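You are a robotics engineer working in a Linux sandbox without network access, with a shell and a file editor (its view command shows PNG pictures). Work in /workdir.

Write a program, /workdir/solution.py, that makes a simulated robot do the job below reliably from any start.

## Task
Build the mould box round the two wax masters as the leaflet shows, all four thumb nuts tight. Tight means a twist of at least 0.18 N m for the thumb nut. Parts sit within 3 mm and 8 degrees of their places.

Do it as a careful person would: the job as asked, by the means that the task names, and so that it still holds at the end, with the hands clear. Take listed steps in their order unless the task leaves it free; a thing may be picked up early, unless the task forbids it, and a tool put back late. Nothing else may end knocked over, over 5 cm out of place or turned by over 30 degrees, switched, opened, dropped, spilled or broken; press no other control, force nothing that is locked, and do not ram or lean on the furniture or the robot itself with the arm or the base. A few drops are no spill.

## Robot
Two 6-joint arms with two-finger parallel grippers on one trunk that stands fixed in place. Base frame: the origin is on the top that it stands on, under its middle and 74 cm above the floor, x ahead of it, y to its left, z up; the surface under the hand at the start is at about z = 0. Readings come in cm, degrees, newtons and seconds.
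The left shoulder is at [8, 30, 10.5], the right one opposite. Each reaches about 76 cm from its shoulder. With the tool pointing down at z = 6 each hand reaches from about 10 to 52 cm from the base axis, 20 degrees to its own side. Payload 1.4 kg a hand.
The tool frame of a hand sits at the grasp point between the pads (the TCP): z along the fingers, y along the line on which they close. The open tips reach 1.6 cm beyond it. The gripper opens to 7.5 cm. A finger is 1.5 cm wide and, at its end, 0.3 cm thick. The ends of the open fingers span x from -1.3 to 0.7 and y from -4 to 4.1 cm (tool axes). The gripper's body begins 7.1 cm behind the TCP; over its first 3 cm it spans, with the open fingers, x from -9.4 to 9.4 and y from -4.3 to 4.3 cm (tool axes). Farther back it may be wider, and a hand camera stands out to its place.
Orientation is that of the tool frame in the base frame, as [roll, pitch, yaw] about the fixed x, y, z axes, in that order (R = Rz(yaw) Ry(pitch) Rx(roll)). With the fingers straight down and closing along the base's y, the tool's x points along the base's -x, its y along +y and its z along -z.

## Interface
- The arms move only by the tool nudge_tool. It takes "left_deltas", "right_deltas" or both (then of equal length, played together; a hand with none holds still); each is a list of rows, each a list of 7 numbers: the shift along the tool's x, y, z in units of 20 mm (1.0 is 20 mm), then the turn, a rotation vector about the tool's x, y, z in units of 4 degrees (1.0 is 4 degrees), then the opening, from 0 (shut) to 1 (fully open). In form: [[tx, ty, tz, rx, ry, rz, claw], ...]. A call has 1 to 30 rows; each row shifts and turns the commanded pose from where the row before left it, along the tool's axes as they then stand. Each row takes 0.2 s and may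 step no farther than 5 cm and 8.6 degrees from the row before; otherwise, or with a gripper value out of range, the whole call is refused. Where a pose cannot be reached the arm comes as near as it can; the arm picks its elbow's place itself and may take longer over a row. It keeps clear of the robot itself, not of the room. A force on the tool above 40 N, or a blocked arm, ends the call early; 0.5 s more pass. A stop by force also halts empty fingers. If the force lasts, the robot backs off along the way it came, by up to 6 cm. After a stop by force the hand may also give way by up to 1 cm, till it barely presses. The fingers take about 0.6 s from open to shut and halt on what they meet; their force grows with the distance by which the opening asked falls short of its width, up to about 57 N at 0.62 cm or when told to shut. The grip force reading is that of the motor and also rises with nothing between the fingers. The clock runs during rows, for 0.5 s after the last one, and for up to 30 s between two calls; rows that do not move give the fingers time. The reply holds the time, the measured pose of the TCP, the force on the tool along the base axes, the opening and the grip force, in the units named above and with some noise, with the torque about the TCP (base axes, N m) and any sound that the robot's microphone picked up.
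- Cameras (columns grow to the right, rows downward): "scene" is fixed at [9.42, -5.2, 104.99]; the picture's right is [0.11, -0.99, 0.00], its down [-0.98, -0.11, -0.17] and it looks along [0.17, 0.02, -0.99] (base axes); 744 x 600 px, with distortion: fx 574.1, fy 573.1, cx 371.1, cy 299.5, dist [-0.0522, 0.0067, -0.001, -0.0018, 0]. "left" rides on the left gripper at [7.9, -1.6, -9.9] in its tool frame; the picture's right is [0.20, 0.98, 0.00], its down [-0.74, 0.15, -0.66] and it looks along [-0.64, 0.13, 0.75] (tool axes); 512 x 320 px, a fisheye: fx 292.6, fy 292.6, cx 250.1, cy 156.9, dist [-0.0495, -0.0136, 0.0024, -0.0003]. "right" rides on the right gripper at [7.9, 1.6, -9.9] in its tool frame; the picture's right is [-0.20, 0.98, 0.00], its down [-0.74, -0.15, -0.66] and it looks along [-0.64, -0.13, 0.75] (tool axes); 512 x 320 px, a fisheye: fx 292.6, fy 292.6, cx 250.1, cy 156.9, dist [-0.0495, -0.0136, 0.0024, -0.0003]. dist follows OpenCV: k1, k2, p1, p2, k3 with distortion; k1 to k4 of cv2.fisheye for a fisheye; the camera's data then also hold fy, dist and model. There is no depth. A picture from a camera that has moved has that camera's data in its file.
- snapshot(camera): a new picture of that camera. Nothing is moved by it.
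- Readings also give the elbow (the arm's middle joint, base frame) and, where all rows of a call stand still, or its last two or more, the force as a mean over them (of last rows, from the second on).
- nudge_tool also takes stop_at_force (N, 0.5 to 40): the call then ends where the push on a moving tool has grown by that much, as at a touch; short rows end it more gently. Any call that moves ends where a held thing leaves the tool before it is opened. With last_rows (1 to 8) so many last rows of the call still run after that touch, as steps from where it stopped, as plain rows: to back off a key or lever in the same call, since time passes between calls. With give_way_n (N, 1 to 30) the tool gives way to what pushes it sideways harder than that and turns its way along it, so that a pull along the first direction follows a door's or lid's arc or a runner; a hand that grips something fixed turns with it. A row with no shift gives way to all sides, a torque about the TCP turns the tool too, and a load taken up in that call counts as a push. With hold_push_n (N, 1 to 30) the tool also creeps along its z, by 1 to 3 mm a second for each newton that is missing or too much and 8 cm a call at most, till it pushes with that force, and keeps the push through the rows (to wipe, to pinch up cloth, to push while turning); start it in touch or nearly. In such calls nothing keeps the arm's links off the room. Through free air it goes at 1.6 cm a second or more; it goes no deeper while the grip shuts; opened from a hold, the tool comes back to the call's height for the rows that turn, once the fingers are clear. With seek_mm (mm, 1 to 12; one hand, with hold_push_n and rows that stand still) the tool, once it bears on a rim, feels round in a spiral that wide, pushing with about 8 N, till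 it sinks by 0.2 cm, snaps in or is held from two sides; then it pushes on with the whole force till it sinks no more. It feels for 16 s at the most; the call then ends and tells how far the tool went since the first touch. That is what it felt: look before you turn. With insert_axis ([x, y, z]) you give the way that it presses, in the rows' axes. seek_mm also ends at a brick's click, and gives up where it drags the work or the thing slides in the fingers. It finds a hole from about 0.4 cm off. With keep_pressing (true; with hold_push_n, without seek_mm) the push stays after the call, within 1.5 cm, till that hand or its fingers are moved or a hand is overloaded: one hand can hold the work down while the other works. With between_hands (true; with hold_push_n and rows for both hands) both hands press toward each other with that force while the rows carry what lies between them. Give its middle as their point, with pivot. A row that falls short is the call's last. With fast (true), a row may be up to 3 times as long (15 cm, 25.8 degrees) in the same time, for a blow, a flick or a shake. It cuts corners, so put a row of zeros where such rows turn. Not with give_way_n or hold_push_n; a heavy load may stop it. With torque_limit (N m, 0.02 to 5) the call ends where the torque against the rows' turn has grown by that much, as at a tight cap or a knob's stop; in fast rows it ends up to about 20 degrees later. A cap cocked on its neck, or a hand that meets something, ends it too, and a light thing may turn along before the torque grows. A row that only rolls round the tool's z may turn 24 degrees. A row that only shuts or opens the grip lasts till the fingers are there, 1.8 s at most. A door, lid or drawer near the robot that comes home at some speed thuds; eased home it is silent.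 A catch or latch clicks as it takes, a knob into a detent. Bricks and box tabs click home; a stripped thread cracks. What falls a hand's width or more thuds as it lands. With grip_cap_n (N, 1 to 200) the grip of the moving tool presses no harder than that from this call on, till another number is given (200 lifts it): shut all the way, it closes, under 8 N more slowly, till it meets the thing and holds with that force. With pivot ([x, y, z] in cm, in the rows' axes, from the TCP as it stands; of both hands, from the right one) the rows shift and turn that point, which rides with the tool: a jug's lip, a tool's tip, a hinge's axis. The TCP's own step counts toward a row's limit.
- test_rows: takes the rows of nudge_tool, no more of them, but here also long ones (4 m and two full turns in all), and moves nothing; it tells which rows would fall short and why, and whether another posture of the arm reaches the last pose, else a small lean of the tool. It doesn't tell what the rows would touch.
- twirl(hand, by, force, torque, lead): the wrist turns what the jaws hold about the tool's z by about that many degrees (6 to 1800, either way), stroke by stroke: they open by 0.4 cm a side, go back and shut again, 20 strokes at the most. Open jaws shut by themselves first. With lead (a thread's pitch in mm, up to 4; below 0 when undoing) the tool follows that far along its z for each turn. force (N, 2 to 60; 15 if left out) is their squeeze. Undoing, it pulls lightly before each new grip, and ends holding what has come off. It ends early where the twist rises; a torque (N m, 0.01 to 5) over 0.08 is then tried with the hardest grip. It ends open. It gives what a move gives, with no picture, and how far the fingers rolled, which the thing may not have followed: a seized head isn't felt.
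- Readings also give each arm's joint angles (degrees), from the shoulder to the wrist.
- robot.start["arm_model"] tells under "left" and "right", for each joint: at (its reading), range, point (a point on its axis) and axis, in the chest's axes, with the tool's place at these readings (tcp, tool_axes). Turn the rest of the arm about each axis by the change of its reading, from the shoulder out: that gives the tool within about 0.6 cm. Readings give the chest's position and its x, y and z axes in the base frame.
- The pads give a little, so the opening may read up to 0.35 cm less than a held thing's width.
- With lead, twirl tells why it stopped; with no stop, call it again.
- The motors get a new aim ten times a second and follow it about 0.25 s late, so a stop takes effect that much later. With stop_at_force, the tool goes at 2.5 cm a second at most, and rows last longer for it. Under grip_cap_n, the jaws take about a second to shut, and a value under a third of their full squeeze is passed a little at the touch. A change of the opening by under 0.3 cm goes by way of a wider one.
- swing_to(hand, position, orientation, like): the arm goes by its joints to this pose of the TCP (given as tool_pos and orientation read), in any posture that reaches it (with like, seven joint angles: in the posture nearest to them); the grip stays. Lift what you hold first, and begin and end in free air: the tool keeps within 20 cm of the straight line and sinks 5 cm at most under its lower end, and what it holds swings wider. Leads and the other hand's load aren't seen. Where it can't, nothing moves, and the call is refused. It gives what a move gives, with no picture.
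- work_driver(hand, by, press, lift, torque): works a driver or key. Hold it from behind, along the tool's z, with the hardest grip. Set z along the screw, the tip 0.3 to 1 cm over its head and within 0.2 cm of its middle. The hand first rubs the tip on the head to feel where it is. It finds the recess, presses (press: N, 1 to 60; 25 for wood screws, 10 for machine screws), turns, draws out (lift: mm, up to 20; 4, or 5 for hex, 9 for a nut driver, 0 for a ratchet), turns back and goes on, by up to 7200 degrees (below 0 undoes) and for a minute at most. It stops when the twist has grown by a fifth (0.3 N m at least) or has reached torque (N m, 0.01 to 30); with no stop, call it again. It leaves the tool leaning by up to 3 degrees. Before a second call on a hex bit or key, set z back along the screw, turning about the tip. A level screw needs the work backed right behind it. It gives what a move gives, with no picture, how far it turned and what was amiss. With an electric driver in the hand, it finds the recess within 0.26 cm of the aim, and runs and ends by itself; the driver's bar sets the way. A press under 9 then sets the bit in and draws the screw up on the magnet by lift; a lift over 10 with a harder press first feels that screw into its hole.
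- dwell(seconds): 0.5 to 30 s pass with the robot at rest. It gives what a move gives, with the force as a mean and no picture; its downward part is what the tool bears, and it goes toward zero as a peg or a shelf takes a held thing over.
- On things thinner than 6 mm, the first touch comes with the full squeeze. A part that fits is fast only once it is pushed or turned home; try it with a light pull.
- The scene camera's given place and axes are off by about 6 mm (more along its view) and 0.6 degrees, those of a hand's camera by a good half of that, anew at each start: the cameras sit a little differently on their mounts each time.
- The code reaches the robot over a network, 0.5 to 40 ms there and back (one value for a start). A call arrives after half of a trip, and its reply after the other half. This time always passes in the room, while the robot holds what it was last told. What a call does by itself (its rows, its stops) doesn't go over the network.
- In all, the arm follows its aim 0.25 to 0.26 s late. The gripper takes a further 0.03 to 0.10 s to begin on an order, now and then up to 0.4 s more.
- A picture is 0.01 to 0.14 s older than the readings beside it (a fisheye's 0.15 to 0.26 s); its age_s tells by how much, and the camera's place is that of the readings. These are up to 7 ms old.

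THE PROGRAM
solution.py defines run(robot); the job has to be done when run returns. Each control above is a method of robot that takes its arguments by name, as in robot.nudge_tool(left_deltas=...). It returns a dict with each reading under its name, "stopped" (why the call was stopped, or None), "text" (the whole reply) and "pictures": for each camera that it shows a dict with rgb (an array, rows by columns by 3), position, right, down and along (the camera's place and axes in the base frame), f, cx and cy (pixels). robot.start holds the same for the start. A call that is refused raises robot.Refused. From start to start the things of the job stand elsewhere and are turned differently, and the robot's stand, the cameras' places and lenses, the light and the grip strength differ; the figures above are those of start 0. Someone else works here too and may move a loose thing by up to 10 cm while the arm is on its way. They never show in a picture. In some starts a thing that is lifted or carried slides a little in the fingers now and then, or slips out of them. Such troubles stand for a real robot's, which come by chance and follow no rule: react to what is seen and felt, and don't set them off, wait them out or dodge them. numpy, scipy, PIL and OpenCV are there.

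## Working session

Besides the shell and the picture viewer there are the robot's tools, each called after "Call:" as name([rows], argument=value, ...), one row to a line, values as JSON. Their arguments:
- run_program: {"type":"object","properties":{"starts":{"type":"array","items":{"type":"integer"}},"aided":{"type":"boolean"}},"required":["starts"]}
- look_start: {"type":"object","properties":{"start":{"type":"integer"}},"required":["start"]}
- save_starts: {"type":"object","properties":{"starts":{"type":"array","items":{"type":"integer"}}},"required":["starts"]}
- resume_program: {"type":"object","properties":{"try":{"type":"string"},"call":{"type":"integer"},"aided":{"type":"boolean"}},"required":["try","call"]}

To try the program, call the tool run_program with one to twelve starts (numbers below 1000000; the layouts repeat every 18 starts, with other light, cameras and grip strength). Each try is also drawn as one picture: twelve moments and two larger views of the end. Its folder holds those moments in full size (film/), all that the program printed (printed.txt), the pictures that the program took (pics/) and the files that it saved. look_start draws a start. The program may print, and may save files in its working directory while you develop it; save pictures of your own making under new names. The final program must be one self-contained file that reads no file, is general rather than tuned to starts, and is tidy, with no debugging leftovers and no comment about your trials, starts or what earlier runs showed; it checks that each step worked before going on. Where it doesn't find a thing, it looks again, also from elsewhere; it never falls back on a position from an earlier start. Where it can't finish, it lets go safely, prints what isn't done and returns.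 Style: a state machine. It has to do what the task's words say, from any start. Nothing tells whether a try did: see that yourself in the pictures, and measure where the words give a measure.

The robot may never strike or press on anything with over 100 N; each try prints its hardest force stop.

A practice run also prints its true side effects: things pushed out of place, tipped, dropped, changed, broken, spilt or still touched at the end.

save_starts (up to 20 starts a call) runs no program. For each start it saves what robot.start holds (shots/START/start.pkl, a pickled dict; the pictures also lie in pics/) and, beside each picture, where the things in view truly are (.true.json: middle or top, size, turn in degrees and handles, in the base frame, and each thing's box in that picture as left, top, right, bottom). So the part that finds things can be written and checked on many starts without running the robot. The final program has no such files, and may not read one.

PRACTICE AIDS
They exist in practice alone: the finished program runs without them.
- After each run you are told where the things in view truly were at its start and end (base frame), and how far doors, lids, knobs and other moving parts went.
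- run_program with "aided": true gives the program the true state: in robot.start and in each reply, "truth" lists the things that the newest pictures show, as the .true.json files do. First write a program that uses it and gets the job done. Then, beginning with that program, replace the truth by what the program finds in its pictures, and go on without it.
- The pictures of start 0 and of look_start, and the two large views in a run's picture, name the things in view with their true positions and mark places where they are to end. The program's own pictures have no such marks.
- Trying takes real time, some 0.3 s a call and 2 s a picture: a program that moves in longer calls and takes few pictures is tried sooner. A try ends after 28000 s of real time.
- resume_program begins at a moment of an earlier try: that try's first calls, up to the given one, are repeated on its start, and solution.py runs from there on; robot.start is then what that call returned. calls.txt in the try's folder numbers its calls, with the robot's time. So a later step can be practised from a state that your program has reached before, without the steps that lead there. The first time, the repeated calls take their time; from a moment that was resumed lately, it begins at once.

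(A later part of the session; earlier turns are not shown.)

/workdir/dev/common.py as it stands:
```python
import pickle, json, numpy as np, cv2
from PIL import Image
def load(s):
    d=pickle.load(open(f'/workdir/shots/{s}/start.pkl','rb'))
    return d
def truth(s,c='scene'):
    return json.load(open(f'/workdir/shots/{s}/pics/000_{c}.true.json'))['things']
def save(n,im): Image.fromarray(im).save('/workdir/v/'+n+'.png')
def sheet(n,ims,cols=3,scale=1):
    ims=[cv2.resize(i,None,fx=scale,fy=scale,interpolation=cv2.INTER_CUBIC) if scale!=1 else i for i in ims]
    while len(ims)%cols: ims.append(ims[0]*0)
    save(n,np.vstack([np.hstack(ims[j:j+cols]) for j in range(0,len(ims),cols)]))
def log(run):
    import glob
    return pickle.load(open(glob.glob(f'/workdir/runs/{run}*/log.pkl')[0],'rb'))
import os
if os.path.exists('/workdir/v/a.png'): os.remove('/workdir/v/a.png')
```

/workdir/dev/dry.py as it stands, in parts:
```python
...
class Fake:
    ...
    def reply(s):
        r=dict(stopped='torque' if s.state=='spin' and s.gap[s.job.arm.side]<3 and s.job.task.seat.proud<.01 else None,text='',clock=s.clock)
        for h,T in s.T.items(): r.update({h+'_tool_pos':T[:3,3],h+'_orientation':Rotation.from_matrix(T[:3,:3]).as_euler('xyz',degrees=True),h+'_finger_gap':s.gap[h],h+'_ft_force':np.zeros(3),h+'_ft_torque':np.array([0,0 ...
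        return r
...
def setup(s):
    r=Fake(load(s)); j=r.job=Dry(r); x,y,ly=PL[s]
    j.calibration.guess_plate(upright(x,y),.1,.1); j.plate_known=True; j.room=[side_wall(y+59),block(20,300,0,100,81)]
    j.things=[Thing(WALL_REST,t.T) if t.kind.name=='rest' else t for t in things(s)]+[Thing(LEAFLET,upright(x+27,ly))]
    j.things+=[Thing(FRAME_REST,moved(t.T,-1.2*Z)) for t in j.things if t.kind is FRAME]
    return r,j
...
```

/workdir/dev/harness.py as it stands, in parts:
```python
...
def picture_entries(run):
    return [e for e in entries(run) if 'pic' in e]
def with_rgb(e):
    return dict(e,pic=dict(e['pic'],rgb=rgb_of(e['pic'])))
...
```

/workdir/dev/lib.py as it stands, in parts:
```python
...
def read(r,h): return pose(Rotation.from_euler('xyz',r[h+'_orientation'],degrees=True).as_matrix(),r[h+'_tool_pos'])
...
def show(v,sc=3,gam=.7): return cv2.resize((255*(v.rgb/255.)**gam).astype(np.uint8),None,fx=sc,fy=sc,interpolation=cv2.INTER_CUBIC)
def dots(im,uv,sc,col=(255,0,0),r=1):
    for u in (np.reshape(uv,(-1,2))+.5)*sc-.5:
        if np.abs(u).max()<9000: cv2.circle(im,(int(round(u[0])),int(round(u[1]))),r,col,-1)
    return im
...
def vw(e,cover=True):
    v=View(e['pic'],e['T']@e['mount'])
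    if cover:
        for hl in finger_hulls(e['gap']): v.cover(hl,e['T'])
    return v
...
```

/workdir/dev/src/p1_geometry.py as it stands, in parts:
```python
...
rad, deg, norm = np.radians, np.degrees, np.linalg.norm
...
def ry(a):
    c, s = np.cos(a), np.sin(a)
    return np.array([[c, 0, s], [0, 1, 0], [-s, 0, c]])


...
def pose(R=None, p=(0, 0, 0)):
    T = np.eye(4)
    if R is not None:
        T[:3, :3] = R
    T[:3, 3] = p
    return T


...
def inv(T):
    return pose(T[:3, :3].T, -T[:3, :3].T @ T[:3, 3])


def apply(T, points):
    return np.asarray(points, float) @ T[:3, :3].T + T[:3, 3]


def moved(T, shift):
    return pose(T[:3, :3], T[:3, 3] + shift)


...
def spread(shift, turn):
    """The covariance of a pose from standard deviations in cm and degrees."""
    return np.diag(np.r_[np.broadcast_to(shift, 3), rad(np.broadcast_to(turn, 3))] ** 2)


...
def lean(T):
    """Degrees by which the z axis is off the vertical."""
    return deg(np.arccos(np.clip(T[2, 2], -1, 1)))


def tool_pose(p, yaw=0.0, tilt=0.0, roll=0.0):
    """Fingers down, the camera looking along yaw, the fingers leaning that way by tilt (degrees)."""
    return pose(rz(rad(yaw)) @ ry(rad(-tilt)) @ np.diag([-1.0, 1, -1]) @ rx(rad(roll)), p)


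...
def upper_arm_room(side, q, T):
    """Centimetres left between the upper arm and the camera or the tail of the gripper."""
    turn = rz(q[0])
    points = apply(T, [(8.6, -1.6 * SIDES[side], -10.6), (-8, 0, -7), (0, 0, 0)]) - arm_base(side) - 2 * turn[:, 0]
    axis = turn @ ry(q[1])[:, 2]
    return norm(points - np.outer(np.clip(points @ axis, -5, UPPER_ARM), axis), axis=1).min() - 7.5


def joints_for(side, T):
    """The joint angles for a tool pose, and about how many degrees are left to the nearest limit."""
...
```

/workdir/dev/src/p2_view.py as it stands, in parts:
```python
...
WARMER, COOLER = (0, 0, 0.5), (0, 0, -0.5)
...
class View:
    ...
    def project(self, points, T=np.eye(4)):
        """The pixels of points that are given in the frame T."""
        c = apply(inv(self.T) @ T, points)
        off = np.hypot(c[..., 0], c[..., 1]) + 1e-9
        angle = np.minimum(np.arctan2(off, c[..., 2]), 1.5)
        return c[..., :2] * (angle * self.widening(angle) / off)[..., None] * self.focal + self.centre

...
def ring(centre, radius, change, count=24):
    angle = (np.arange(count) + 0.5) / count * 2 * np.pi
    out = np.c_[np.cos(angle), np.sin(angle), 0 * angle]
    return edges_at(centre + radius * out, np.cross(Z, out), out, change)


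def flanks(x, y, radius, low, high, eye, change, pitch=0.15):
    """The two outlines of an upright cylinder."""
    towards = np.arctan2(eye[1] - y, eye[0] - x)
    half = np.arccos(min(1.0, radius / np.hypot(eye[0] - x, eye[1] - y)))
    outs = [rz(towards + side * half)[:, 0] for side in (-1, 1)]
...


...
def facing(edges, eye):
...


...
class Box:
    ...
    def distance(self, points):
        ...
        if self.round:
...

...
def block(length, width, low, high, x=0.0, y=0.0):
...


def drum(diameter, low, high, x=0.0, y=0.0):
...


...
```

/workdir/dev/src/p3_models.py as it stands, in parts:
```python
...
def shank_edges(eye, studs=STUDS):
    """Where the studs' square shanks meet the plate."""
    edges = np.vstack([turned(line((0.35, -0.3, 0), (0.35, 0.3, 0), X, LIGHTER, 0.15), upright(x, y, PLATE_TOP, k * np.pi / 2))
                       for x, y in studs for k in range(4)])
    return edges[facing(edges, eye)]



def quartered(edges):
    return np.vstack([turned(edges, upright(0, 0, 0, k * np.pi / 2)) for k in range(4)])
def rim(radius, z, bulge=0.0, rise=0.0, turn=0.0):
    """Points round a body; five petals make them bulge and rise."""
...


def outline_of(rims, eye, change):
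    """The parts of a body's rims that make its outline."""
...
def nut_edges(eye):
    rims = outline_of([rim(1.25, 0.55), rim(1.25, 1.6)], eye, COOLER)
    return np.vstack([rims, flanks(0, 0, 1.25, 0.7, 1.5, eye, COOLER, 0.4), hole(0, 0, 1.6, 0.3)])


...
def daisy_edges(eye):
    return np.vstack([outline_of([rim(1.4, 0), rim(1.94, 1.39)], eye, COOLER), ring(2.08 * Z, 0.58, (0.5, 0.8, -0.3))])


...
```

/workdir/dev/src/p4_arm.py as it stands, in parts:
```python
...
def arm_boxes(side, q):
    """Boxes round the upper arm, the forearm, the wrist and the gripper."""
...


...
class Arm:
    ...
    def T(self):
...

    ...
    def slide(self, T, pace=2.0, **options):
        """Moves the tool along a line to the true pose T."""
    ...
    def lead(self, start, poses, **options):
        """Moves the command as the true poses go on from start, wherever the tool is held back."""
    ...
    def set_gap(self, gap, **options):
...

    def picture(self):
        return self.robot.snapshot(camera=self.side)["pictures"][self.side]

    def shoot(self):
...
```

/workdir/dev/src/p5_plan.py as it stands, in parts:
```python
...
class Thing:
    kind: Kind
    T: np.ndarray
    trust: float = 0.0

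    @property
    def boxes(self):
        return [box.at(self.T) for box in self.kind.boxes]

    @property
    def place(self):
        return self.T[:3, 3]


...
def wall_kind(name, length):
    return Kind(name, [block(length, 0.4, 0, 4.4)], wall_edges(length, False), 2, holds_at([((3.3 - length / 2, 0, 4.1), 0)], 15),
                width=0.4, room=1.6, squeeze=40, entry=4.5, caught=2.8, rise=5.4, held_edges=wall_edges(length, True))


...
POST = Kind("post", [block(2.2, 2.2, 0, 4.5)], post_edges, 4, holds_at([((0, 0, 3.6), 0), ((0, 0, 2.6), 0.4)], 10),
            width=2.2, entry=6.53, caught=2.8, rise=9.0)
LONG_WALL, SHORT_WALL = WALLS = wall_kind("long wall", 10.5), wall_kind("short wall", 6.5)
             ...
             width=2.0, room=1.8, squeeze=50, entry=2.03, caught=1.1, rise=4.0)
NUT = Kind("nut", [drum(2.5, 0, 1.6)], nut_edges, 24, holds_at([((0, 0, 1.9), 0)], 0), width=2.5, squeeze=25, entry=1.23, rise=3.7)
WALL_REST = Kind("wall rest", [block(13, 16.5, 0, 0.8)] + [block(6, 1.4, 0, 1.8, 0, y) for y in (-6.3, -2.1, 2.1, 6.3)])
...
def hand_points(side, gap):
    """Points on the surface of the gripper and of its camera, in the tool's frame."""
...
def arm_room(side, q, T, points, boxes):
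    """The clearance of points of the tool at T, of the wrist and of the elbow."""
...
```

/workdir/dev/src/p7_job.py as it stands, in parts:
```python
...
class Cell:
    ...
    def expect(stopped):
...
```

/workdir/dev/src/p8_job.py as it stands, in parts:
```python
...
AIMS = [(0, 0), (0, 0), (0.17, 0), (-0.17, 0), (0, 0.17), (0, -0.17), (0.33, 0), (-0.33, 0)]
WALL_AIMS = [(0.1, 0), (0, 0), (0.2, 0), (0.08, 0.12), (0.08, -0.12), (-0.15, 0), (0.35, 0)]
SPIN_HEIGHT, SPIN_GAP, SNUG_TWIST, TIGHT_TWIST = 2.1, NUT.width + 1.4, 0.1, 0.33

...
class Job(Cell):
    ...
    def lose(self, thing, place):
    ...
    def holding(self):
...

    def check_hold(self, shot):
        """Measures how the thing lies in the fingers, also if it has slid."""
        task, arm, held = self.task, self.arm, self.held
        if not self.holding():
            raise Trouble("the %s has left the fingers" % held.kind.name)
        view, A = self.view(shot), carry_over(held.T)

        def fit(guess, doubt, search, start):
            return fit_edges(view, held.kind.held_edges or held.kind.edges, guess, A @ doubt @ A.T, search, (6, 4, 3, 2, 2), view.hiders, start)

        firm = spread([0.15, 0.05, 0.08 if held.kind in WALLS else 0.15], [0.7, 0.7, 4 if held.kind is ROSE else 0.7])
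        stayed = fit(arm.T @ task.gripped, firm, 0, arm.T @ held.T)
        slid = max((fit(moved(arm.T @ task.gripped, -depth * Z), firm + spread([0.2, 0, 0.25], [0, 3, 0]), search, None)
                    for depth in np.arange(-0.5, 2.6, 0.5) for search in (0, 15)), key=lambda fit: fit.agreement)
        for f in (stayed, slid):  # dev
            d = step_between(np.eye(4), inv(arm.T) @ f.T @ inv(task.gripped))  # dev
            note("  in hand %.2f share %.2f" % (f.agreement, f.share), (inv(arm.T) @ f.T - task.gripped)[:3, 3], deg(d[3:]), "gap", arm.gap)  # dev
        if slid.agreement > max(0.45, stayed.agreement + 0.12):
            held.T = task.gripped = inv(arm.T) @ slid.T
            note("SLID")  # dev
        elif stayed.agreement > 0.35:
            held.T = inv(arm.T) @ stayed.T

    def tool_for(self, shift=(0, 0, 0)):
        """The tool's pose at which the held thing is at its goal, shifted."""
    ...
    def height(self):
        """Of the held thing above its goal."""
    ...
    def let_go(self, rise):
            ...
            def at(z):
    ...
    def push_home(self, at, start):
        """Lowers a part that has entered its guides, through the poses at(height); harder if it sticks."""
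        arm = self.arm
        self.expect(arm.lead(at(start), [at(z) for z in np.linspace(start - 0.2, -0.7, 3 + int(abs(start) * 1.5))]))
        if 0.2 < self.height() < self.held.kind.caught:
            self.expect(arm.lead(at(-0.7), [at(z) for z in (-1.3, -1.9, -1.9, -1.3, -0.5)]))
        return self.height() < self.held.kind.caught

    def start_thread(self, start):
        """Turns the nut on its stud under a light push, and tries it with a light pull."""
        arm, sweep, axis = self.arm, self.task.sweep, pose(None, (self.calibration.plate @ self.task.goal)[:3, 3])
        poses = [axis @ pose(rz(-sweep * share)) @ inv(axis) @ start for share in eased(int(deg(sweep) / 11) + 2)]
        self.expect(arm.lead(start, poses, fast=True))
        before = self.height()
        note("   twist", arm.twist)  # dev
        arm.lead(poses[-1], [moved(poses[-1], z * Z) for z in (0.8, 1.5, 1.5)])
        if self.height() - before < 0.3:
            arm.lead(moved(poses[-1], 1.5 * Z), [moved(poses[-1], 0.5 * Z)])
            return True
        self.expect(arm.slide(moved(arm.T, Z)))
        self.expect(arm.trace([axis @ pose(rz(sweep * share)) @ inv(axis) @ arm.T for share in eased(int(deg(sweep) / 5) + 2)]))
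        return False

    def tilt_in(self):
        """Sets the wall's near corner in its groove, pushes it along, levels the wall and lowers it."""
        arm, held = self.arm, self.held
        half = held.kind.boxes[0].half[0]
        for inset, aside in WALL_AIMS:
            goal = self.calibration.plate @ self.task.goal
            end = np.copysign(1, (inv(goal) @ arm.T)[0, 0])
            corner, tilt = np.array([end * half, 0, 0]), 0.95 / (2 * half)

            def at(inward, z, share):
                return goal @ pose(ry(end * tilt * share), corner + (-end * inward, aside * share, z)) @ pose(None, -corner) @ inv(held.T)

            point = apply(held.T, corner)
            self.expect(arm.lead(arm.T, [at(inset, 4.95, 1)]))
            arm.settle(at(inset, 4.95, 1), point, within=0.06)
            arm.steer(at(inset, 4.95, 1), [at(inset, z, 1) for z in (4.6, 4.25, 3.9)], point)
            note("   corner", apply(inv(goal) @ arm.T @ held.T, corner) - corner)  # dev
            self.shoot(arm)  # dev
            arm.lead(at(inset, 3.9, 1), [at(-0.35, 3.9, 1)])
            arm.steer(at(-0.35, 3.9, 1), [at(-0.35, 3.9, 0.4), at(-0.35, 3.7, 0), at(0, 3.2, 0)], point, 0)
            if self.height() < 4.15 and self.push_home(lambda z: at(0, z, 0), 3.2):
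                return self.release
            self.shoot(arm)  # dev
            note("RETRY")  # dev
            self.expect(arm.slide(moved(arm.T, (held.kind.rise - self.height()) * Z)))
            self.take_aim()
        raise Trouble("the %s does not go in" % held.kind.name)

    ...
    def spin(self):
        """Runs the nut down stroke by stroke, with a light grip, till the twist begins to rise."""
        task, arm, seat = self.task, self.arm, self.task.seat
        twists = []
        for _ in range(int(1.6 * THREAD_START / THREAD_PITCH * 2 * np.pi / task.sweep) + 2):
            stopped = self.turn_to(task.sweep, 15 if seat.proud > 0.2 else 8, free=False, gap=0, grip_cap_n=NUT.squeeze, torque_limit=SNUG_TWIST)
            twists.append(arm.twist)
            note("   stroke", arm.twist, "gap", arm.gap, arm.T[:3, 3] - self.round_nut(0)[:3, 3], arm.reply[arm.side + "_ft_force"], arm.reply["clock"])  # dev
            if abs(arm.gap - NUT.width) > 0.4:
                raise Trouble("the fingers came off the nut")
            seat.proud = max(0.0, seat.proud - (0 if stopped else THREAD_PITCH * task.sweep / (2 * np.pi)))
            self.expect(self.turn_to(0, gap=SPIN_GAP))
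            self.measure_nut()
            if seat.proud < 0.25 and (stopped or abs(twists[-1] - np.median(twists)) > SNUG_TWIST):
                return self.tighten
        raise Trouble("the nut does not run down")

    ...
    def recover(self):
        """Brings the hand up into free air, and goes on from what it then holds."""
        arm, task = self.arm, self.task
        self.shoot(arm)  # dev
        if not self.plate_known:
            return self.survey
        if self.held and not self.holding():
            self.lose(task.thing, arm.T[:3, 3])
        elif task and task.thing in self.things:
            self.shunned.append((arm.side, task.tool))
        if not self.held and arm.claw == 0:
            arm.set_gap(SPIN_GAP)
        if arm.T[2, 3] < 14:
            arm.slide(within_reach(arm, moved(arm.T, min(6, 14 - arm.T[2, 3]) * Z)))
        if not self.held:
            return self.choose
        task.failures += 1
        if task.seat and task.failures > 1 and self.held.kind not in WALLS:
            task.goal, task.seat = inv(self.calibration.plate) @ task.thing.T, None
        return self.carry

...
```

```bash
cd /workdir/dev; python3 - <<'E'
import re
def sub(f,a,b,n=1):
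    s=open(f).read(); assert s.count(a)>=1,(f,a); open(f,'w').write(s.replace(a,b) if n==0 else s.replace(a,b,n))
sub('src/p3_models.py','''    rims = outline_of([rim(1.25, 0.55), rim(1.25, 1.6)], eye, COOLER)
    return np.vstack([rims, flanks(0, 0, 1.25, 0.7, 1.5''','''    rims = outline_of([rim(1.262, 0.55), rim(1.262, 1.6)], eye, COOLER)
    return np.vstack([rims, flanks(0, 0, 1.262, 0.7, 1.5''')
sub('src/p3_models.py','outline_of([rim(1.4, 0), rim(1.94, 1.39)], eye, COOLER), ring(2.08 * Z, 0.58,','outline_of([rim(1.38, 0), rim(1.907, 1.38)], eye, COOLER), ring(2.06 * Z, 0.57,')
sub('src/p3_models.py','''    return edges[facing(edges, eye)]



def quartered''','''    return edges[facing(edges, eye)]


def quartered''')
P='src/p5_plan.py'
sub(P,'squeeze=40, entry=4.5','squeeze=55, entry=4.5')
sub(P,'width=2.2, entry=6.53','width=2.2, squeeze=50, entry=6.53')
sub(P,'width=2.5, squeeze=25,','width=2.5, squeeze=45,')
J='src/p8_job.py'
sub(J,'WALL_AIMS = [(0.1, 0), (0, 0), (0.2, 0), (0.08, 0.12), (0.08, -0.12), (-0.15, 0), (0.35, 0)]','WALL_AIMS = [(0.2, 0), (0.38, 0), (0.02, 0), (0.2, 0.12), (0.2, -0.12), (0.55, 0), (-0.15, 0)]')
sub(J,'SPIN_HEIGHT, SPIN_GAP, SNUG_TWIST, TIGHT_TWIST = 2.1, NUT.width + 1.4, 0.1, 0.33','SPIN_HEIGHT, SPIN_GAP, SPIN_SQUEEZE = 2.1, NUT.width + 1.4, 25\nSNUG_TWIST, TIGHT_TWIST = 0.1, 0.33')
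sub(J,'grip_cap_n=NUT.squeeze, torque_limit','grip_cap_n=SPIN_SQUEEZE, torque_limit')
sub(J,'if self.height() - before < 0.3:','if self.height() - before < 0.6:')
sub(J,'''        slid = max((fit(moved(arm.T @ task.gripped, -depth * Z), firm + spread([0.2, 0, 0.25], [0, 3, 0]), search, None)
                    for depth in np.arange(-0.5, 2.6, 0.5) for search in (0, 15)), key=lambda fit: fit.agreement)
''','''        pad, turns = pose(None, 0.8 * Z), (0, 9, -9, 18, -18) if stayed.agreement < 0.7 else (0,)
        guesses = [moved(arm.T @ pad @ pose(ry(rad(turn))) @ inv(pad) @ task.gripped, -depth * Z)
                   for turn in turns for depth in np.arange(-0.5, 3.1, 0.5)]
        fits = [fit(guess, firm + spread([0.2, 0, 0.25], [0, 3, 0]), search, None) for guess in guesses if self.pinches(guess) for search in (0, 15)]
        slid = max((fit for fit in fits if self.pinches(fit.T)), key=lambda fit: fit.agreement, default=stayed)
''')
sub(J,'''    def check_hold(self, shot):''','''    def pinches(self, T):
        """Whether the held thing, if it lay at T, would still be between the fingertips."""
        return min(box.at(T).distance(apply(self.arm.T, 1.3 * Z)[None])[0] for box in self.held.kind.boxes) < 0.3

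    def check_hold(self, shot):''')
sub(J,'''        if 0.2 < self.height() < self.held.kind.caught:
            self.expect(arm.lead(at(-0.7), [at(z) for z in (-1.3, -1.9, -1.9, -1.3, -0.5)]))
        return self.height() < self.held.kind.caught
''','''        if self.height() < 0.3:
            return True
        self.expect(arm.lead(at(-0.7), [at(max(-0.7, self.height() - 1))]))
        self.check_hold(self.shoot(arm))
        if lean(arm.T @ self.held.T) > 6 or self.height() > self.held.kind.caught:
            return False
        self.expect(arm.lead(at(max(-0.7, self.height() - 1)), [at(z) for z in (-0.7, -1.3, -1.9, -1.9, -1.3, -0.5)]))
        return True
''')
sub(J,'''            point = apply(held.T, corner)
''','''            point, free = apply(held.T, corner), arm.push
''')
sub(J,'''            if self.height() < 4.15 and self.push_home''','''            if self.height() + 0.15 * (arm.push - free) < 4.3 and self.push_home''')
sub(J,'''            self.expect(arm.slide(moved(arm.T, (held.kind.rise - self.height()) * Z)))
''','''            self.expect(arm.slide(moved(arm.T, max(1.5, held.kind.rise - self.height()) * Z)))
''')
sub(J,'''        if self.held and not self.holding():
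            self.lose(task.thing, arm.T[:3, 3])
''','''        if self.held and not self.holding():
            if task.seat and norm((arm.T - self.tool_for())[:2, 3]) < 1.5:
                arm.set_gap(self.held.kind.width + 0.9)
                self.let_go(max(1.0, self.held.kind.rise - self.height()))
                return self.inspect
            self.lose(task.thing, arm.T[:3, 3])
''')
sub('src/p4_arm.py','''    def picture(self):''','''    @property
    def push(self):
        """The upward force on the tool, N."""
        return self.reply[self.side + "_ft_force"][2]

    def picture(self):''')
E
cat src/p1_geometry.py | sed -n 1,173p
```

```text
from collections import Counter
from dataclasses import dataclass, field
from functools import cache, cached_property
from itertools import product

import cv2
import numpy as np
from scipy.optimize import linear_sum_assignment
from scipy.spatial.transform import Rotation

rad, deg, norm = np.radians, np.degrees, np.linalg.norm
X, Y, Z = np.eye(3)


# ======================================================================================
# Poses (4 x 4 matrices, cm)
# ======================================================================================

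def rx(a):
    c, s = np.cos(a), np.sin(a)
    return np.array([[1, 0, 0], [0, c, -s], [0, s, c]])


def ry(a):
    c, s = np.cos(a), np.sin(a)
    return np.array([[c, 0, s], [0, 1, 0], [-s, 0, c]])


def rz(a):
    c, s = np.cos(a), np.sin(a)
    return np.array([[c, -s, 0], [s, c, 0], [0, 0, 1]])


def pose(R=None, p=(0, 0, 0)):
    T = np.eye(4)
    if R is not None:
        T[:3, :3] = R
    T[:3, 3] = p
    return T


def upright(x, y, z=0.0, yaw=0.0):
    return pose(rz(yaw), (x, y, z))


def inv(T):
    return pose(T[:3, :3].T, -T[:3, :3].T @ T[:3, 3])


def apply(T, points):
    return np.asarray(points, float) @ T[:3, :3].T + T[:3, 3]


def moved(T, shift):
    return pose(T[:3, :3], T[:3, 3] + shift)


def turn_of(R):
    return cv2.Rodrigues(np.ascontiguousarray(R))[0].ravel()


def turn_by(v):
    return cv2.Rodrigues(np.array(v, float))[0]


def step_by(x):
    """The pose of a shift x[:3] and a rotation vector x[3:]."""
    return pose(turn_by(x[3:]), x[:3])


def step_between(A, B):
    """The step, in A's axes, that leads from A to B."""
    D = inv(A) @ B
    return np.r_[D[:3, 3], turn_of(D[:3, :3])]


def blend(A, B, share):
    return A @ step_by(share * step_between(A, B))


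def near(A, B, shift, turn):
    """Whether two poses lie within so many centimetres and degrees."""
    step = step_between(A, B)
    return norm(step[:3]) < shift and deg(norm(step[3:])) < turn


def carry_over(T):
    """Turns a small step of a frame into the same step of the frame that it sees at T."""
    R, p = T[:3, :3], T[:3, 3]
    A = np.zeros((6, 6))
    A[:3, :3] = A[3:, 3:] = R.T
    A[:3, 3:] = R.T @ np.cross(np.eye(3), p).T
    return A


def spread(shift, turn):
    """The covariance of a pose from standard deviations in cm and degrees."""
    return np.diag(np.r_[np.broadcast_to(shift, 3), rad(np.broadcast_to(turn, 3))] ** 2)


def heading(T):
    return np.arctan2(T[1, 0], T[0, 0])


def lean(T):
    """Degrees by which the z axis is off the vertical."""
    return deg(np.arccos(np.clip(T[2, 2], -1, 1)))


def tool_pose(p, yaw=0.0, tilt=0.0, roll=0.0):
    """Fingers down, the camera looking along yaw, the fingers leaning that way by tilt (degrees)."""
    return pose(rz(rad(yaw)) @ ry(rad(-tilt)) @ np.diag([-1.0, 1, -1]) @ rx(rad(roll)), p)


# ======================================================================================
# Arm kinematics. Joints: azimuth, shoulder, elbow, wrist pitch, wrist side, wrist roll.
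# ======================================================================================

SIDES = {"left": 1, "right": -1}
UPPER_ARM, FOREARM, FOREARM_RISE = 26.4, np.hypot(24.5, 6.0), np.arctan2(6.0, 24.5)
FLANGE_TO_TOOL = pose([[0, 0, 1], [0, 1, 0], [-1, 0, 0]], (16.63, 0, -4.4))
JOINT_LOW = rad([-148, -88, -88, -88, -88, -118])
JOINT_HIGH = rad([148, 118, 85, 88, 88, 118])
JOINT_AXES = (2, 1, 1, 1, 2, 0)


def arm_base(side):
    return np.array([6.0, 30.0 * SIDES[side], 10.5])


def links(side, q):
    """The frames of the six joints, then the tool's."""
    frames = [pose(rz(q[0]), arm_base(side))]
    for link in (pose(ry(q[1]), (2, 0, 0)), pose(ry(q[2]), (0, 0, UPPER_ARM)), pose(ry(q[3]), (24.5, 0, 6)),
                 pose(rz(q[4]), (7.4, 0, 0)), pose(rx(q[5])), FLANGE_TO_TOOL):
        frames.append(frames[-1] @ link)
    return frames


def upper_arm_room(side, q, T):
    """Centimetres left between the upper arm and the camera or the tail of the gripper."""
    turn = rz(q[0])
    points = apply(T, [(8.6, -1.6 * SIDES[side], -10.6), (-8, 0, -7), (0, 0, 0)]) - arm_base(side) - 2 * turn[:, 0]
    axis = turn @ ry(q[1])[:, 2]
    return norm(points - np.outer(np.clip(points @ axis, -5, UPPER_ARM), axis), axis=1).min() - 7.5


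def joints_for(side, T):
    """The joint angles for a tool pose, and about how many degrees are left to the nearest limit."""
    flange = T @ inv(FLANGE_TO_TOOL)
    wrist = flange[:3, 3] - arm_base(side)
    azimuth = np.arctan2(wrist[1], wrist[0])
    R = rz(-azimuth) @ flange[:3, :3]
    swing, pitch = np.arcsin(np.clip(R[1, 0], -1, 1)), np.arctan2(-R[2, 0], R[0, 0])
    rest = (ry(pitch) @ rz(swing)).T @ R
    out = np.hypot(wrist[0], wrist[1]) - 2 - 7.4 * np.cos(pitch)
    up = wrist[2] + 7.4 * np.sin(pitch)
    span = np.hypot(out, up)
    bend = np.arccos(np.clip((UPPER_ARM ** 2 + span ** 2 - FOREARM ** 2) / (2 * UPPER_ARM * span), -1, 1))
    shoulder = np.arctan2(out, up) - bend
    fore = FOREARM_RISE - np.arctan2(up - UPPER_ARM * np.cos(shoulder), out - UPPER_ARM * np.sin(shoulder))
    q = np.array([azimuth, shoulder, fore - shoulder, pitch - fore, swing, np.arctan2(rest[2, 1], rest[1, 1])])
    stretch = UPPER_ARM + FOREARM - 0.2 - span
    return q, min(deg(np.minimum(q - JOINT_LOW, JOINT_HIGH - q).min()), 5 * stretch, 4 * upper_arm_room(side, q, T))


def jacobian(frames):
    """Steps of the tool, in its own axes, per radian of each joint."""
    tool = frames[-1]
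    axes = np.array([F[:3, k] for F, k in zip(frames, JOINT_AXES)])
    arms = tool[:3, 3] - np.array([F[:3, 3] for F in frames[:6]])
    return np.vstack([(np.cross(axes, arms) @ tool[:3, :3]).T, (axes @ tool[:3, :3]).T])
```

```bash
cd /workdir; ls shots/12 shots/12/pics 2>/dev/null; python3 - <<'E'
import json,glob
for s in range(18):
    f=glob.glob('/workdir/shots/%d/**/*scene.true.json'%s,recursive=True)
    if not f: continue
    d=json.load(open(f[0])); d=d if isinstance(d,list) else d.get('things',d)
    import math
    o=[]
    for t in d:
        c=t.get('centre') or t.get('middle')
        r=min(math.hypot(c[0]-6,c[1]-y) for y in (30,-30))
        if r<15: o.append((t['name'][-8:],c[:2],t.get('yaw'),round(r,1)))
    print(s,o)
E
cat dev/dry.py | head -70
```

```text
shots/12:
pics
start.pkl

shots/12/pics:
000_left.json
000_left.png
000_left.true.json
000_right.json
000_right.png
000_right.true.json
000_scene.json
000_scene.png
000_scene.true.json
0 [('humb nut', [14.0, 21.5], 131.0, 11.7)]
1 [('ter rose', [16.5, -25.2], -134.0, 11.5)]
2 [('er daisy', [19.0, -26.9], 129.0, 13.4)]
3 []
4 []
5 [('er daisy', [17.5, -32.7], 69.0, 11.8)]
6 []
7 []
8 [('er daisy', [15.1, -25.4], -67.0, 10.2)]
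9 [('humb nut', [15.3, 33.3], 74.0, 9.9)]
10 [('er daisy', [16.4, -24.7], 88.0, 11.7)]
11 [('er daisy', [18.3, -24.4], -120.0, 13.5)]
12 [('ved post', [14.2, 31.5], 20.0, 8.3)]
13 []
14 []
15 []
16 [('ved post', [17.9, 38.2], 25.0, 14.5)]
17 [('er daisy', [14.0, -23.1], 167.0, 10.6)]
from common import *
import lib,sys,time,traceback
from lib import *
from b1 import things
PL={0:(32.5,-5.5,-9.3),1:(32.5,-15.5,-5.8),2:(32.5,-15.5,-4.6),3:(32.5,4.5,4.5),4:(32.5,-5.5,-2),5:(32.5,-10.5,-11),6:(32.5,-.5,9),7:(27.5,-10.5,-4.5),8:(32.5,-5.5,-5),9:(32.5,4.5,7),10:(32.5,-5.5,-3),11:(27.5,-10.5,-9),12:(27.5,-.5,-2),13:(32.5,4.5,4.5),14:(32.5,-.5,0),15:(32.5,-.5,7),16:(32.5,4.5,7),17:(32.5,-5.5,-5.4)}
class Fake:
    class Refused(Exception): pass
    def __init__(s,st): s.start=st; s.T={h:read(st,h) for h in SIDES}; s.gap={h:7.5 for h in SIDES}; s.clock=0; s.n=0; s.state=''; s.pics=0
    def reply(s):
        r=dict(stopped='torque' if s.state=='spin' and s.gap[s.job.arm.side]<3 and s.job.task.seat.proud<.01 else None,text='',clock=s.clock)
        for h,T in s.T.items(): r.update({h+'_tool_pos':T[:3,3],h+'_orientation':Rotation.from_matrix(T[:3,:3]).as_euler('xyz',degrees=True),h+'_finger_gap':s.gap[h],h+'_ft_force':np.zeros(3),h+'_ft_torque':np.array([0,0,.5*(s.gap[h]<3 and s.state=='tighten')])})
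        return r
    def nudge_tool(s,**k):
        for h in SIDES:
            for r in k.get(h+'_deltas',[]):
                f=3 if k.get('fast') else 1; assert norm(r[:3])*2<5*f and norm(r[3:6])*4<8.6*f
                s.T[h]=s.T[h]@step_by(np.r_[np.array(r[:3])*2,rad(np.array(r[3:6])*4)]); s.clock+=.2
                s.gap[h]=r[6]*7.5 or (s.job.task.thing.kind.width if s.job.task else 2.5)
                if joints_for(h,s.T[h])[1]<-1: out.append('LIMIT:'+s.state)
        s.clock+=.5; s.n+=1; return s.reply()
    def snapshot(s,camera): s.pics+=1; return s.start
lib.FRICTION*=0
class Dry(Job):
    def view(s,*a): return View(s.robot.start['pictures']['left'],np.eye(4))
    def sight(s,*a): return True
    def locate(s,*a): return True
    def notice(s,*a): pass
    def check_hold(s,*a): pass
    def measure_nut(s,*a): pass
    def inspect(s): s.task.seat.filled=True; return s.choose
    def start_thread(s,T):
        h=s.height; s.height=lambda:0; Job.start_thread(s,T); del s.height; return True
def note(*a):
    if a[0]=='task': out.append('%s%s%s/%s%s'%(a[1][0],a[3][0].upper(),a[4].split()[3],a[4].split()[1],'*' if a[-1]=='RELAY' else '')+('(%s)'%a[-2][6:] if a[1]=='nut' else ''))
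    if a[0]=='spin': out.append('[%s%s:%d]'%(a[1][0].upper(),a[2][5:],a[4]))
lib.note=note
def setup(s):
    r=Fake(load(s)); j=r.job=Dry(r); x,y,ly=PL[s]
    j.calibration.guess_plate(upright(x,y),.1,.1); j.plate_known=True; j.room=[side_wall(y+59),block(20,300,0,100,81)]
    j.things=[Thing(WALL_REST,t.T) if t.kind.name=='rest' else t for t in things(s)]+[Thing(LEAFLET,upright(x+27,ly))]
    j.things+=[Thing(FRAME_REST,moved(t.T,-1.2*Z)) for t in j.things if t.kind is FRAME]
    return r,j
out=[]
for s in map(int,sys.argv[1:] if __name__=='__main__' else []):
    out=[]; t0=time.time(); r,j=setup(s)
    j.searches=9; st=j.choose; r.state='park'
    if j.missing(): j.steps=[[e for e in step if e.kind not in j.missing() or e is not [f for f in step if f.kind is e.kind][0]] for step in j.steps]
    try:
        for a in j.arms.values(): j.park(a)
        while st: r.state=st.__name__; st=j.step(st)
    except Exception: traceback.print_exc()
    print(s,' '.join(out),'| %ds %d calls %d pics cpu %d'%(r.clock,r.n,r.pics,time.time()-t0),flush=True)
```

```bash
cd /workdir/dev; python3 - <<'E'
from common import *
from lib import *
import harness
from PIL import Image
im=np.array(Image.open('/workdir/shots/12/pics/000_scene.png').convert('RGB'))
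a=cv2.resize(im[150:400,40:330],None,fx=3,fy=3,interpolation=cv2.INTER_CUBIC)
# hand pictures that show an arm's foot from near
best=[]
for run in ('024_start1','024_start8','024_start10','024_start5'):
    for e in harness.picture_entries(run):
        C=e['T']@e['mount']
        for y in (30,-30):
            p=apply(inv(C),np.array([6,y,6.]))
            if p[2]>0 and abs(p[0]/p[2])<.6 and abs(p[1]/p[2])<.35: best.append((norm(p),run,e['n'],e))
best.sort(key=lambda b:b[0]); print([(round(b[0]),b[1],b[2]) for b in best[:8]])
ims=[a]
for b in best[:3]:
    v=vw(harness.with_rgb(b[3])); im=show(v,1.7)
    for y in (30,-30):
        for z in (0,4,8,12):
            P=np.array([[6+5.5*np.cos(t),y+5.5*np.sin(t),z] for t in np.linspace(0,6.28,40)]); dots(im,v.project(P),1.7,(255,0,255),1)
    ims.append(im)
sheet('a',ims,2)
E
```

```text
[(27, '024_start10', 220), (28, '024_start10', 212), (28, '024_start1', 160), (29, '024_start10', 664), (29, '024_start10', 665), (31, '024_start1', 163), (32, '024_start1', 157), (42, '024_start8', 582)]Traceback (most recent call last):
  File "<stdin>", line 23, in <module>
  File "/workdir/dev/common.py", line 12, in sheet
    save(n,np.vstack([np.hstack(ims[j:j+cols]) for j in range(0,len(ims),cols)]))
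                      ~~~~~~~~~^^^^^^^^^^^^^^^
    return _nx.concatenate(arrs, 1, dtype=dtype, casting=casting)
           ~~~~~~~~~~~~~~~^^^^^^^^^^^^^^^^^^^^^^^^^^^^^^^^^^^^^^^
ValueError: all the input array dimensions except for the concatenation axis must match exactly, but along dimension 0, the array at index 0 has size 750 and the array at index 1 has size 544
```

View /workdir/v/a.png

```text
The path /workdir/v/a.png does not exist. Please provide a valid path.
```

```bash
cd /workdir/dev; python3 - <<'E'
from common import *
from lib import *
import harness
from PIL import Image
im=np.array(Image.open('/workdir/shots/12/pics/000_scene.png').convert('RGB'))
ims=[cv2.resize(im[230:390,90:346],(768,480),interpolation=cv2.INTER_CUBIC)]
for run,n in (('024_start10',220),('024_start1',160),('024_start10',664)):
    e=[e for e in harness.picture_entries(run) if e['n']==n][0]
    v=vw(harness.with_rgb(e)); im=show(v,1.5)
    for y in (30,-30):
        for z in (0,4,8,12):
            P=np.array([[6+5.5*np.cos(t),y+5.5*np.sin(t),z] for t in np.linspace(0,6.28,40)]); dots(im,v.project(P),1.5,(255,0,255),1)
    ims.append(im)
sheet('a',ims,2)
E
```

```text
(no output)
```

View /workdir/v/a.png

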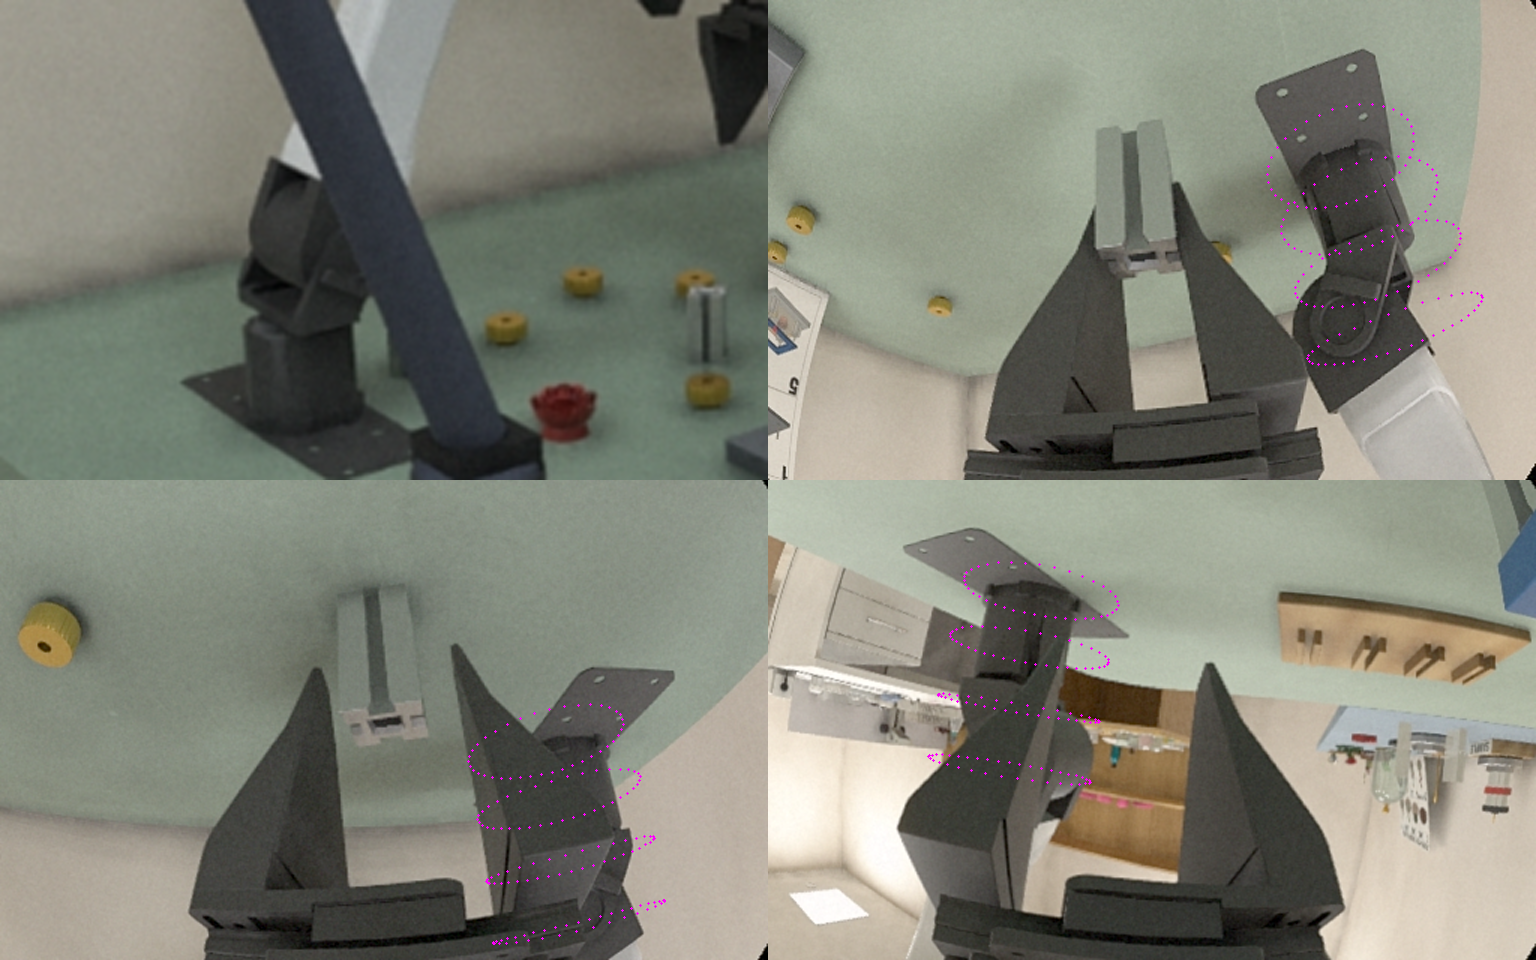

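```bash
cd /workdir/dev; cat > g1.py <<'E'
import sys; sys.argv=sys.argv[:1]
from dry import *
r,j=setup(12)
post=min((t for t in j.things if t.kind is POST),key=lambda t:norm(t.place[:2]-(14.2,31.5)))
print(post.place,[(t.kind.name,t.place[:2]) for t in j.things if norm(t.place[:2]-post.place[:2])<20])
FOOT=[drum(9, 0, 100)] + [box for y in (30, -30) for box in (block(9, 20, 0, 0.6, 6, y), drum(7.4, 0, 8, 6, y))]
loose=[b for t in j.things if t is not post for b in t.boxes]
for side,qo in (('left',None),('right',rad([10,0,60,60,0,0])),('right',rad([60,-30,60,60,0,0])),('right',rad([0,-45,50,60,0,0]))):
    arm=j.arms[side]; boxes=j.room+FOOT+loose+(arm_boxes('left',qo) if qo is not None else [])
    res=[]
    for yaw,tilt,roll,z in product(range(-180,180,10),(-50,-45,-38,-30,-20,-10,0,10,20,30,38,45,52),(-25,-18,-10,0,10,18,25),(3.6,4.2)):
        mis=(yaw-20+45)%90-45
        if abs(mis)>30: continue
        T=tool_pose((14.2,31.5,z),yaw,tilt,roll); q,m=joints_for(side,T)
        if m<2: continue
        room=arm_room(side,q,T,hand_points(side,3.8),boxes)
        if room<0.2: continue
        back=[]
        for nm,B in (('along',T@pose(None,(0,0,5/T[2,2]))),('up',moved(T,4*Z))):
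            qb,mb=joints_for(side,B); back.append((nm,round(mb),round(arm_room(side,qb,B,hand_points(side,3.8),boxes),1)))
        res.append((abs(roll)/10+abs(mis)/15+3/m+.3/room,yaw,tilt,roll,z,round(m),round(room,1),back))
    res.sort(key=lambda r:r[0]); print(side,qo if qo is None else deg(qo),len(res))
    for x in res[:7]: print('  ',x[1:])
E
python3 g1.py
```

```text
[14.2 31.5  0. ] [('rose', array([16.2, 17.9])), ('post', array([29.6, 22.3])), ('post', array([14.2, 31.5])), ('nut', array([21.6, 32.8])), ('nut', array([25. , 16.1])), ('nut', array([30.4, 37.3]))]
left None 12
   (110, -45, -10, 3.6, 2, np.float64(0.4), [('along', 2, np.float64(-3.9)), ('up', 0, np.float64(1.5))])
   (90, -50, 0, 4.2, 2, np.float64(0.5), [('along', -2, np.float64(-5.7)), ('up', 0, np.float64(0.6))])
   (100, -50, -10, 4.2, 2, np.float64(0.3), [('along', -2, np.float64(-6.0)), ('up', 0, np.float64(0.4))])
   (90, -45, -10, 3.6, 2, np.float64(0.5), [('along', 0, np.float64(-3.2)), ('up', -1, np.float64(2.0))])
   (90, -50, -10, 4.2, 2, np.float64(0.3), [('along', -4, np.float64(-5.3)), ('up', -1, np.float64(1.0))])
   (130, -45, -10, 4.2, 3, np.float64(0.2), [('along', 0, np.float64(-1.8)), ('up', 2, np.float64(0.8))])
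   (80, -45, -10, 3.6, 2, np.float64(0.5), [('along', -1, np.float64(-1.8)), ('up', -2, np.float64(1.9))])
right [10.  0. 60. 60.  0.  0.] 0
right [ 60. -30.  60.  60.   0.   0.] 0
right [  0. -45.  50.  60.   0.   0.] 0
```

```bash
cd /workdir/dev; cat > g2.py <<'E'
from lib import *
np.set_printoptions(precision=0,suppress=True,linewidth=200)
for yaw in (20,-70,110,200):
  for tilt in (-60,-52,-45,-38,-30,0,30):
    for z in (2.6,4.2):
        T=tool_pose((14.2,31.5,z),yaw,tilt); q,m=joints_for('left',T)
        if m>-25: print(yaw,tilt,z,deg(q),'m %.0f'%m,'upper %.1f'%upper_arm_room('left',q,T),'low %.1f'%apply(T,hand_points('left',3.8))[:,2].min())
for yaw in (80,95,110):
  for tilt in (30,38,45,52):
        T=tool_pose((14.2,31.5,3.6),yaw,tilt); q,m=joints_for('right',T); P=apply(T,hand_points('right',3.8))
        d=[norm((P-(6,30,0))[:,:2],axis=1)[(P[:,2]>a)&(P[:,2]<b)].min(initial=99) for a,b in ((0,6),(6,10),(10,14),(14,30))]
        print('R',yaw,tilt,deg(q),'m %.0f'%m,np.round(d,1).tolist(),'low %.1f'%P[:,2].min())
E
python3 g2.py; python3 - <<'E'
import pickle
s=pickle.load(open('/workdir/shots/12/start.pkl','rb')); print([(j['range']) for j in s['arm_model']['left']['joints']] if 'joints' in s['arm_model']['left'] else s['arm_model']['left'])
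E
```

```text
20 -60 2.6 [17. 36. 35. 79. -3. -2.] m -3 upper -0.8 low -2.8
20 -60 4.2 [17. 33. 35. 83. -3. -2.] m -4 upper -1.1 low -1.2
20 -52 2.6 [17. 28. 38. 76. -3. -2.] m -5 upper -1.3 low -1.6
20 -52 4.2 [17. 25. 37. 80. -3. -2.] m -6 upper -1.5 low 0.0
20 -45 2.6 [17. 21. 41. 73. -2. -2.] m -7 upper -1.7 low -0.4
20 -45 4.2 [17. 18. 40. 77. -2. -2.] m -7 upper -1.8 low 1.2
20 -38 2.6 [16. 14. 44. 71. -2. -3.] m -9 upper -2.3 low 0.8
20 -38 4.2 [16. 11. 42. 75. -2. -3.] m -9 upper -2.2 low 2.4
20 -30 2.6 [16.  5. 47. 68. -2. -3.] m -12 upper -2.9 low 1.0
20 -30 4.2 [16.  2. 45. 72. -2. -3.] m -11 upper -2.8 low 2.6
20 0 2.6 [ 14. -31.  60.  61.   0.  -6.] m -18 upper -4.5 low 1.0
20 0 4.2 [ 14. -32.  57.  66.   0.  -6.] m -18 upper -4.4 low 2.6
20 30 2.6 [ -1. -74.  69.  67.  10. -18.] m -5 upper -1.3 low 0.9
20 30 4.2 [ -1. -72.  66.  68.  10. -18.] m -9 upper -2.3 low 2.5
-70 -60 2.6 [-45.  29.  48.  70.  21.  13.] m -11 upper -2.7 low -2.8
-70 -60 4.2 [-45.  25.  48.  74.  21.  13.] m -12 upper -2.9 low -1.2
-70 -52 2.6 [-44.  20.  51.  68.  20.  16.] m -10 upper -2.6 low -1.6
-70 -52 4.2 [-44.  16.  50.  73.  20.  16.] m -10 upper -2.6 low 0.0
-70 -45 2.6 [-43.  12.  53.  67.  19.  20.] m -9 upper -2.3 low -0.4
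-70 -45 4.2 [-43.   8.  52.  72.  19.  20.] m -9 upper -2.3 low 1.2
-70 -38 2.6 [-41.   3.  55.  66.  17.  23.] m -8 upper -1.9 low 0.8
-70 -38 4.2 [-41.   0.  54.  71.  17.  23.] m -7 upper -1.8 low 2.4
-70 -30 2.6 [-39.  -6.  58.  65.  15.  28.] m -5 upper -1.3 low 1.0
-70 -30 4.2 [-39.  -9.  55.  70.  15.  28.] m -5 upper -1.2 low 2.6
-70 0 2.6 [-15. -40.  63.  67.   0.  55.] m -6 upper -1.6 low 1.0
-70 0 4.2 [-15. -40.  60.  71.   0.  55.] m -10 upper -2.6 low 2.6
-70 30 2.6 [ 41. -39.  63.  77. -28. 114.] m -5 upper -1.3 low 0.9
-70 30 4.2 [ 41. -40.  60.  81. -28. 114.] m -9 upper -2.2 low 2.5
110 -60 2.6 [ 82.  26.  55.  66. -24. -15.] m 1 upper 0.1 low -2.8
110 -60 4.2 [ 82.  22.  54.  71. -24. -15.] m 0 upper 0.1 low -1.2
110 -52 2.6 [ 80.  16.  57.  65. -23. -19.] m 3 upper 0.7 low -1.6
110 -52 4.2 [ 80.  12.  56.  70. -23. -19.] m 3 upper 0.7 low 0.0
110 -45 2.6 [ 79.   7.  59.  65. -22. -23.] m 4 upper 0.9 low -0.4
110 -45 4.2 [ 79.   3.  58.  70. -22. -23.] m 2 upper 0.5 low 1.2
110 -38 2.6 [ 76.  -3.  61.  65. -20. -28.] m 3 upper 0.7 low 0.8
110 -38 4.2 [ 76.  -6.  59.  70. -20. -28.] m 1 upper 0.3 low 2.4
110 -30 2.6 [ 73. -13.  62.  65. -18. -34.] m 2 upper 0.5 low 1.0
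110 -30 4.2 [ 73. -16.  60.  70. -18. -34.] m 0 upper 0.0 low 2.6
110 0 2.6 [ 40. -44.  64.  70.   0. -70.] m -5 upper -1.3 low 1.0
110 0 4.2 [ 40. -44.  61.  74.   0. -70.] m -9 upper -2.3 low 2.6
110 30 2.6 [ -16.  -32.   61.   79.   24. -130.] m -12 upper -1.6 low 0.9
110 30 4.2 [ -16.  -33.   58.   84.   24. -130.] m -12 upper -2.4 low 2.5
200 -60 2.6 [-151.   18.   75.   57.    8.    5.] m -4 upper -0.9 low -2.8
200 -60 4.2 [-151.   11.   75.   64.    8.    5.] m -10 upper -2.5 low -1.2
200 -52 2.6 [-150.    2.   77.   63.    8.    6.] m -10 upper -2.5 low -1.6
200 -52 4.2 [-150.   -5.   76.   70.    8.    6.] m -16 upper -4.1 low 0.0
200 -45 2.6 [-148.  -13.   78.   69.    8.    8.] m -15 upper -3.6 low -0.4
200 -45 4.2 [-148.  -18.   76.   77.    8.    8.] m -20 upper -4.9 low 1.2
200 -38 2.6 [-146.  -27.   78.   77.    9.   11.] m -16 upper -4.1 low 0.8
200 -38 4.2 [-146.  -31.   75.   84.    9.   11.] m -20 upper -5.0 low 2.4
200 -30 2.6 [-140.  -43.   77.   85.   10.   17.] m -15 upper -3.9 low 1.0
200 -30 4.2 [-140.  -45.   73.   91.   10.   17.] m -19 upper -4.8 low 2.6
R 80 30 [ 83.  73. -76.  64.  -1.   2.] m -14 [4.7, 3.2, 3.6, 3.3] low 1.9
R 80 38 [ 83.  64. -57.  45.  -2.   2.] m 3 [4.2, 3.2, 3.5, 3.2] low 2.0
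R 80 45 [ 83.  53. -33.  25.  -2.   2.] m 17 [4.2, 3.2, 3.2, 3.4] low 2.1
R 80 52 [ 83.  47. -19.   9.  -2.   2.] m 31 [4.0, 3.2, 3.3, 3.2] low 1.1
R 95 30 [ 81.  73. -76.  64.   7. -12.] m -15 [5.0, 3.7, 3.7, 3.8] low 1.9
R 95 38 [ 81.  66. -61.  48.   9. -11.] m 1 [5.0, 3.7, 3.7, 3.8] low 2.0
R 95 45 [ 80.  54. -35.  27.  10. -10.] m 15 [5.1, 3.9, 3.7, 3.7] low 2.1
R 95 52 [ 80.  48. -21.  11.  12.  -9.] m 29 [5.0, 4.1, 3.7, 3.7] low 1.1
R 110 30 [ 80.  73. -76.  67.  14. -26.] m -19 [5.4, 4.0, 3.6, 3.7] low 1.9
R 110 38 [ 79.  73. -76.  59.  18. -25.] m -4 [5.5, 4.2, 3.6, 3.7] low 2.0
R 110 45 [ 78.  59. -44.  35.  22. -24.] m 9 [5.6, 4.4, 3.6, 3.6] low 2.1
R 110 52 [ 77.  52. -28.  19.  25. -22.] m 21 [5.6, 4.7, 3.7, 3.6] low 1.1
{'at': [0.4, 25.63, 0.0, 76.29, 79.36, 89.75, 0.47], 'range': [[-148.0, 173.0], [-88.0, 118.0], [0.0, 0.0], [2.0, 175.0], [-88.0, 88.0], [2.0, 178.0], [-118.0, 118.0]], 'point': [[6.0, 30.0, -4.09], [8.0, 29.98, 0.0], [8.0, 29.98, 0.0], [19.42, 29.9, 23.81], [44.63, 29.73, 24.62], [48.41, 29.7, 17.13], [44.38, 29.72, 13.69]], 'axis': [[0.0, 0.0, -1.0], [0.007, 1.0, 0.0], [0.0, 0.0, 0.0], [0.007, 1.0, 0.0], [0.007, 1.0, 0.0], [0.9997, -0.007, -0.0224], [0.0225, 0.0041, 0.9997]], 'slides': [False, False, False, False, False, False, False], 'tcp': [39.69, 29.66, 0.69], 'tool_axes': [[-0.9997, -0.0011, 0.0225], [-0.0012, 1.0, -0.0041], [-0.0225, -0.0041, -0.9997]]}
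```

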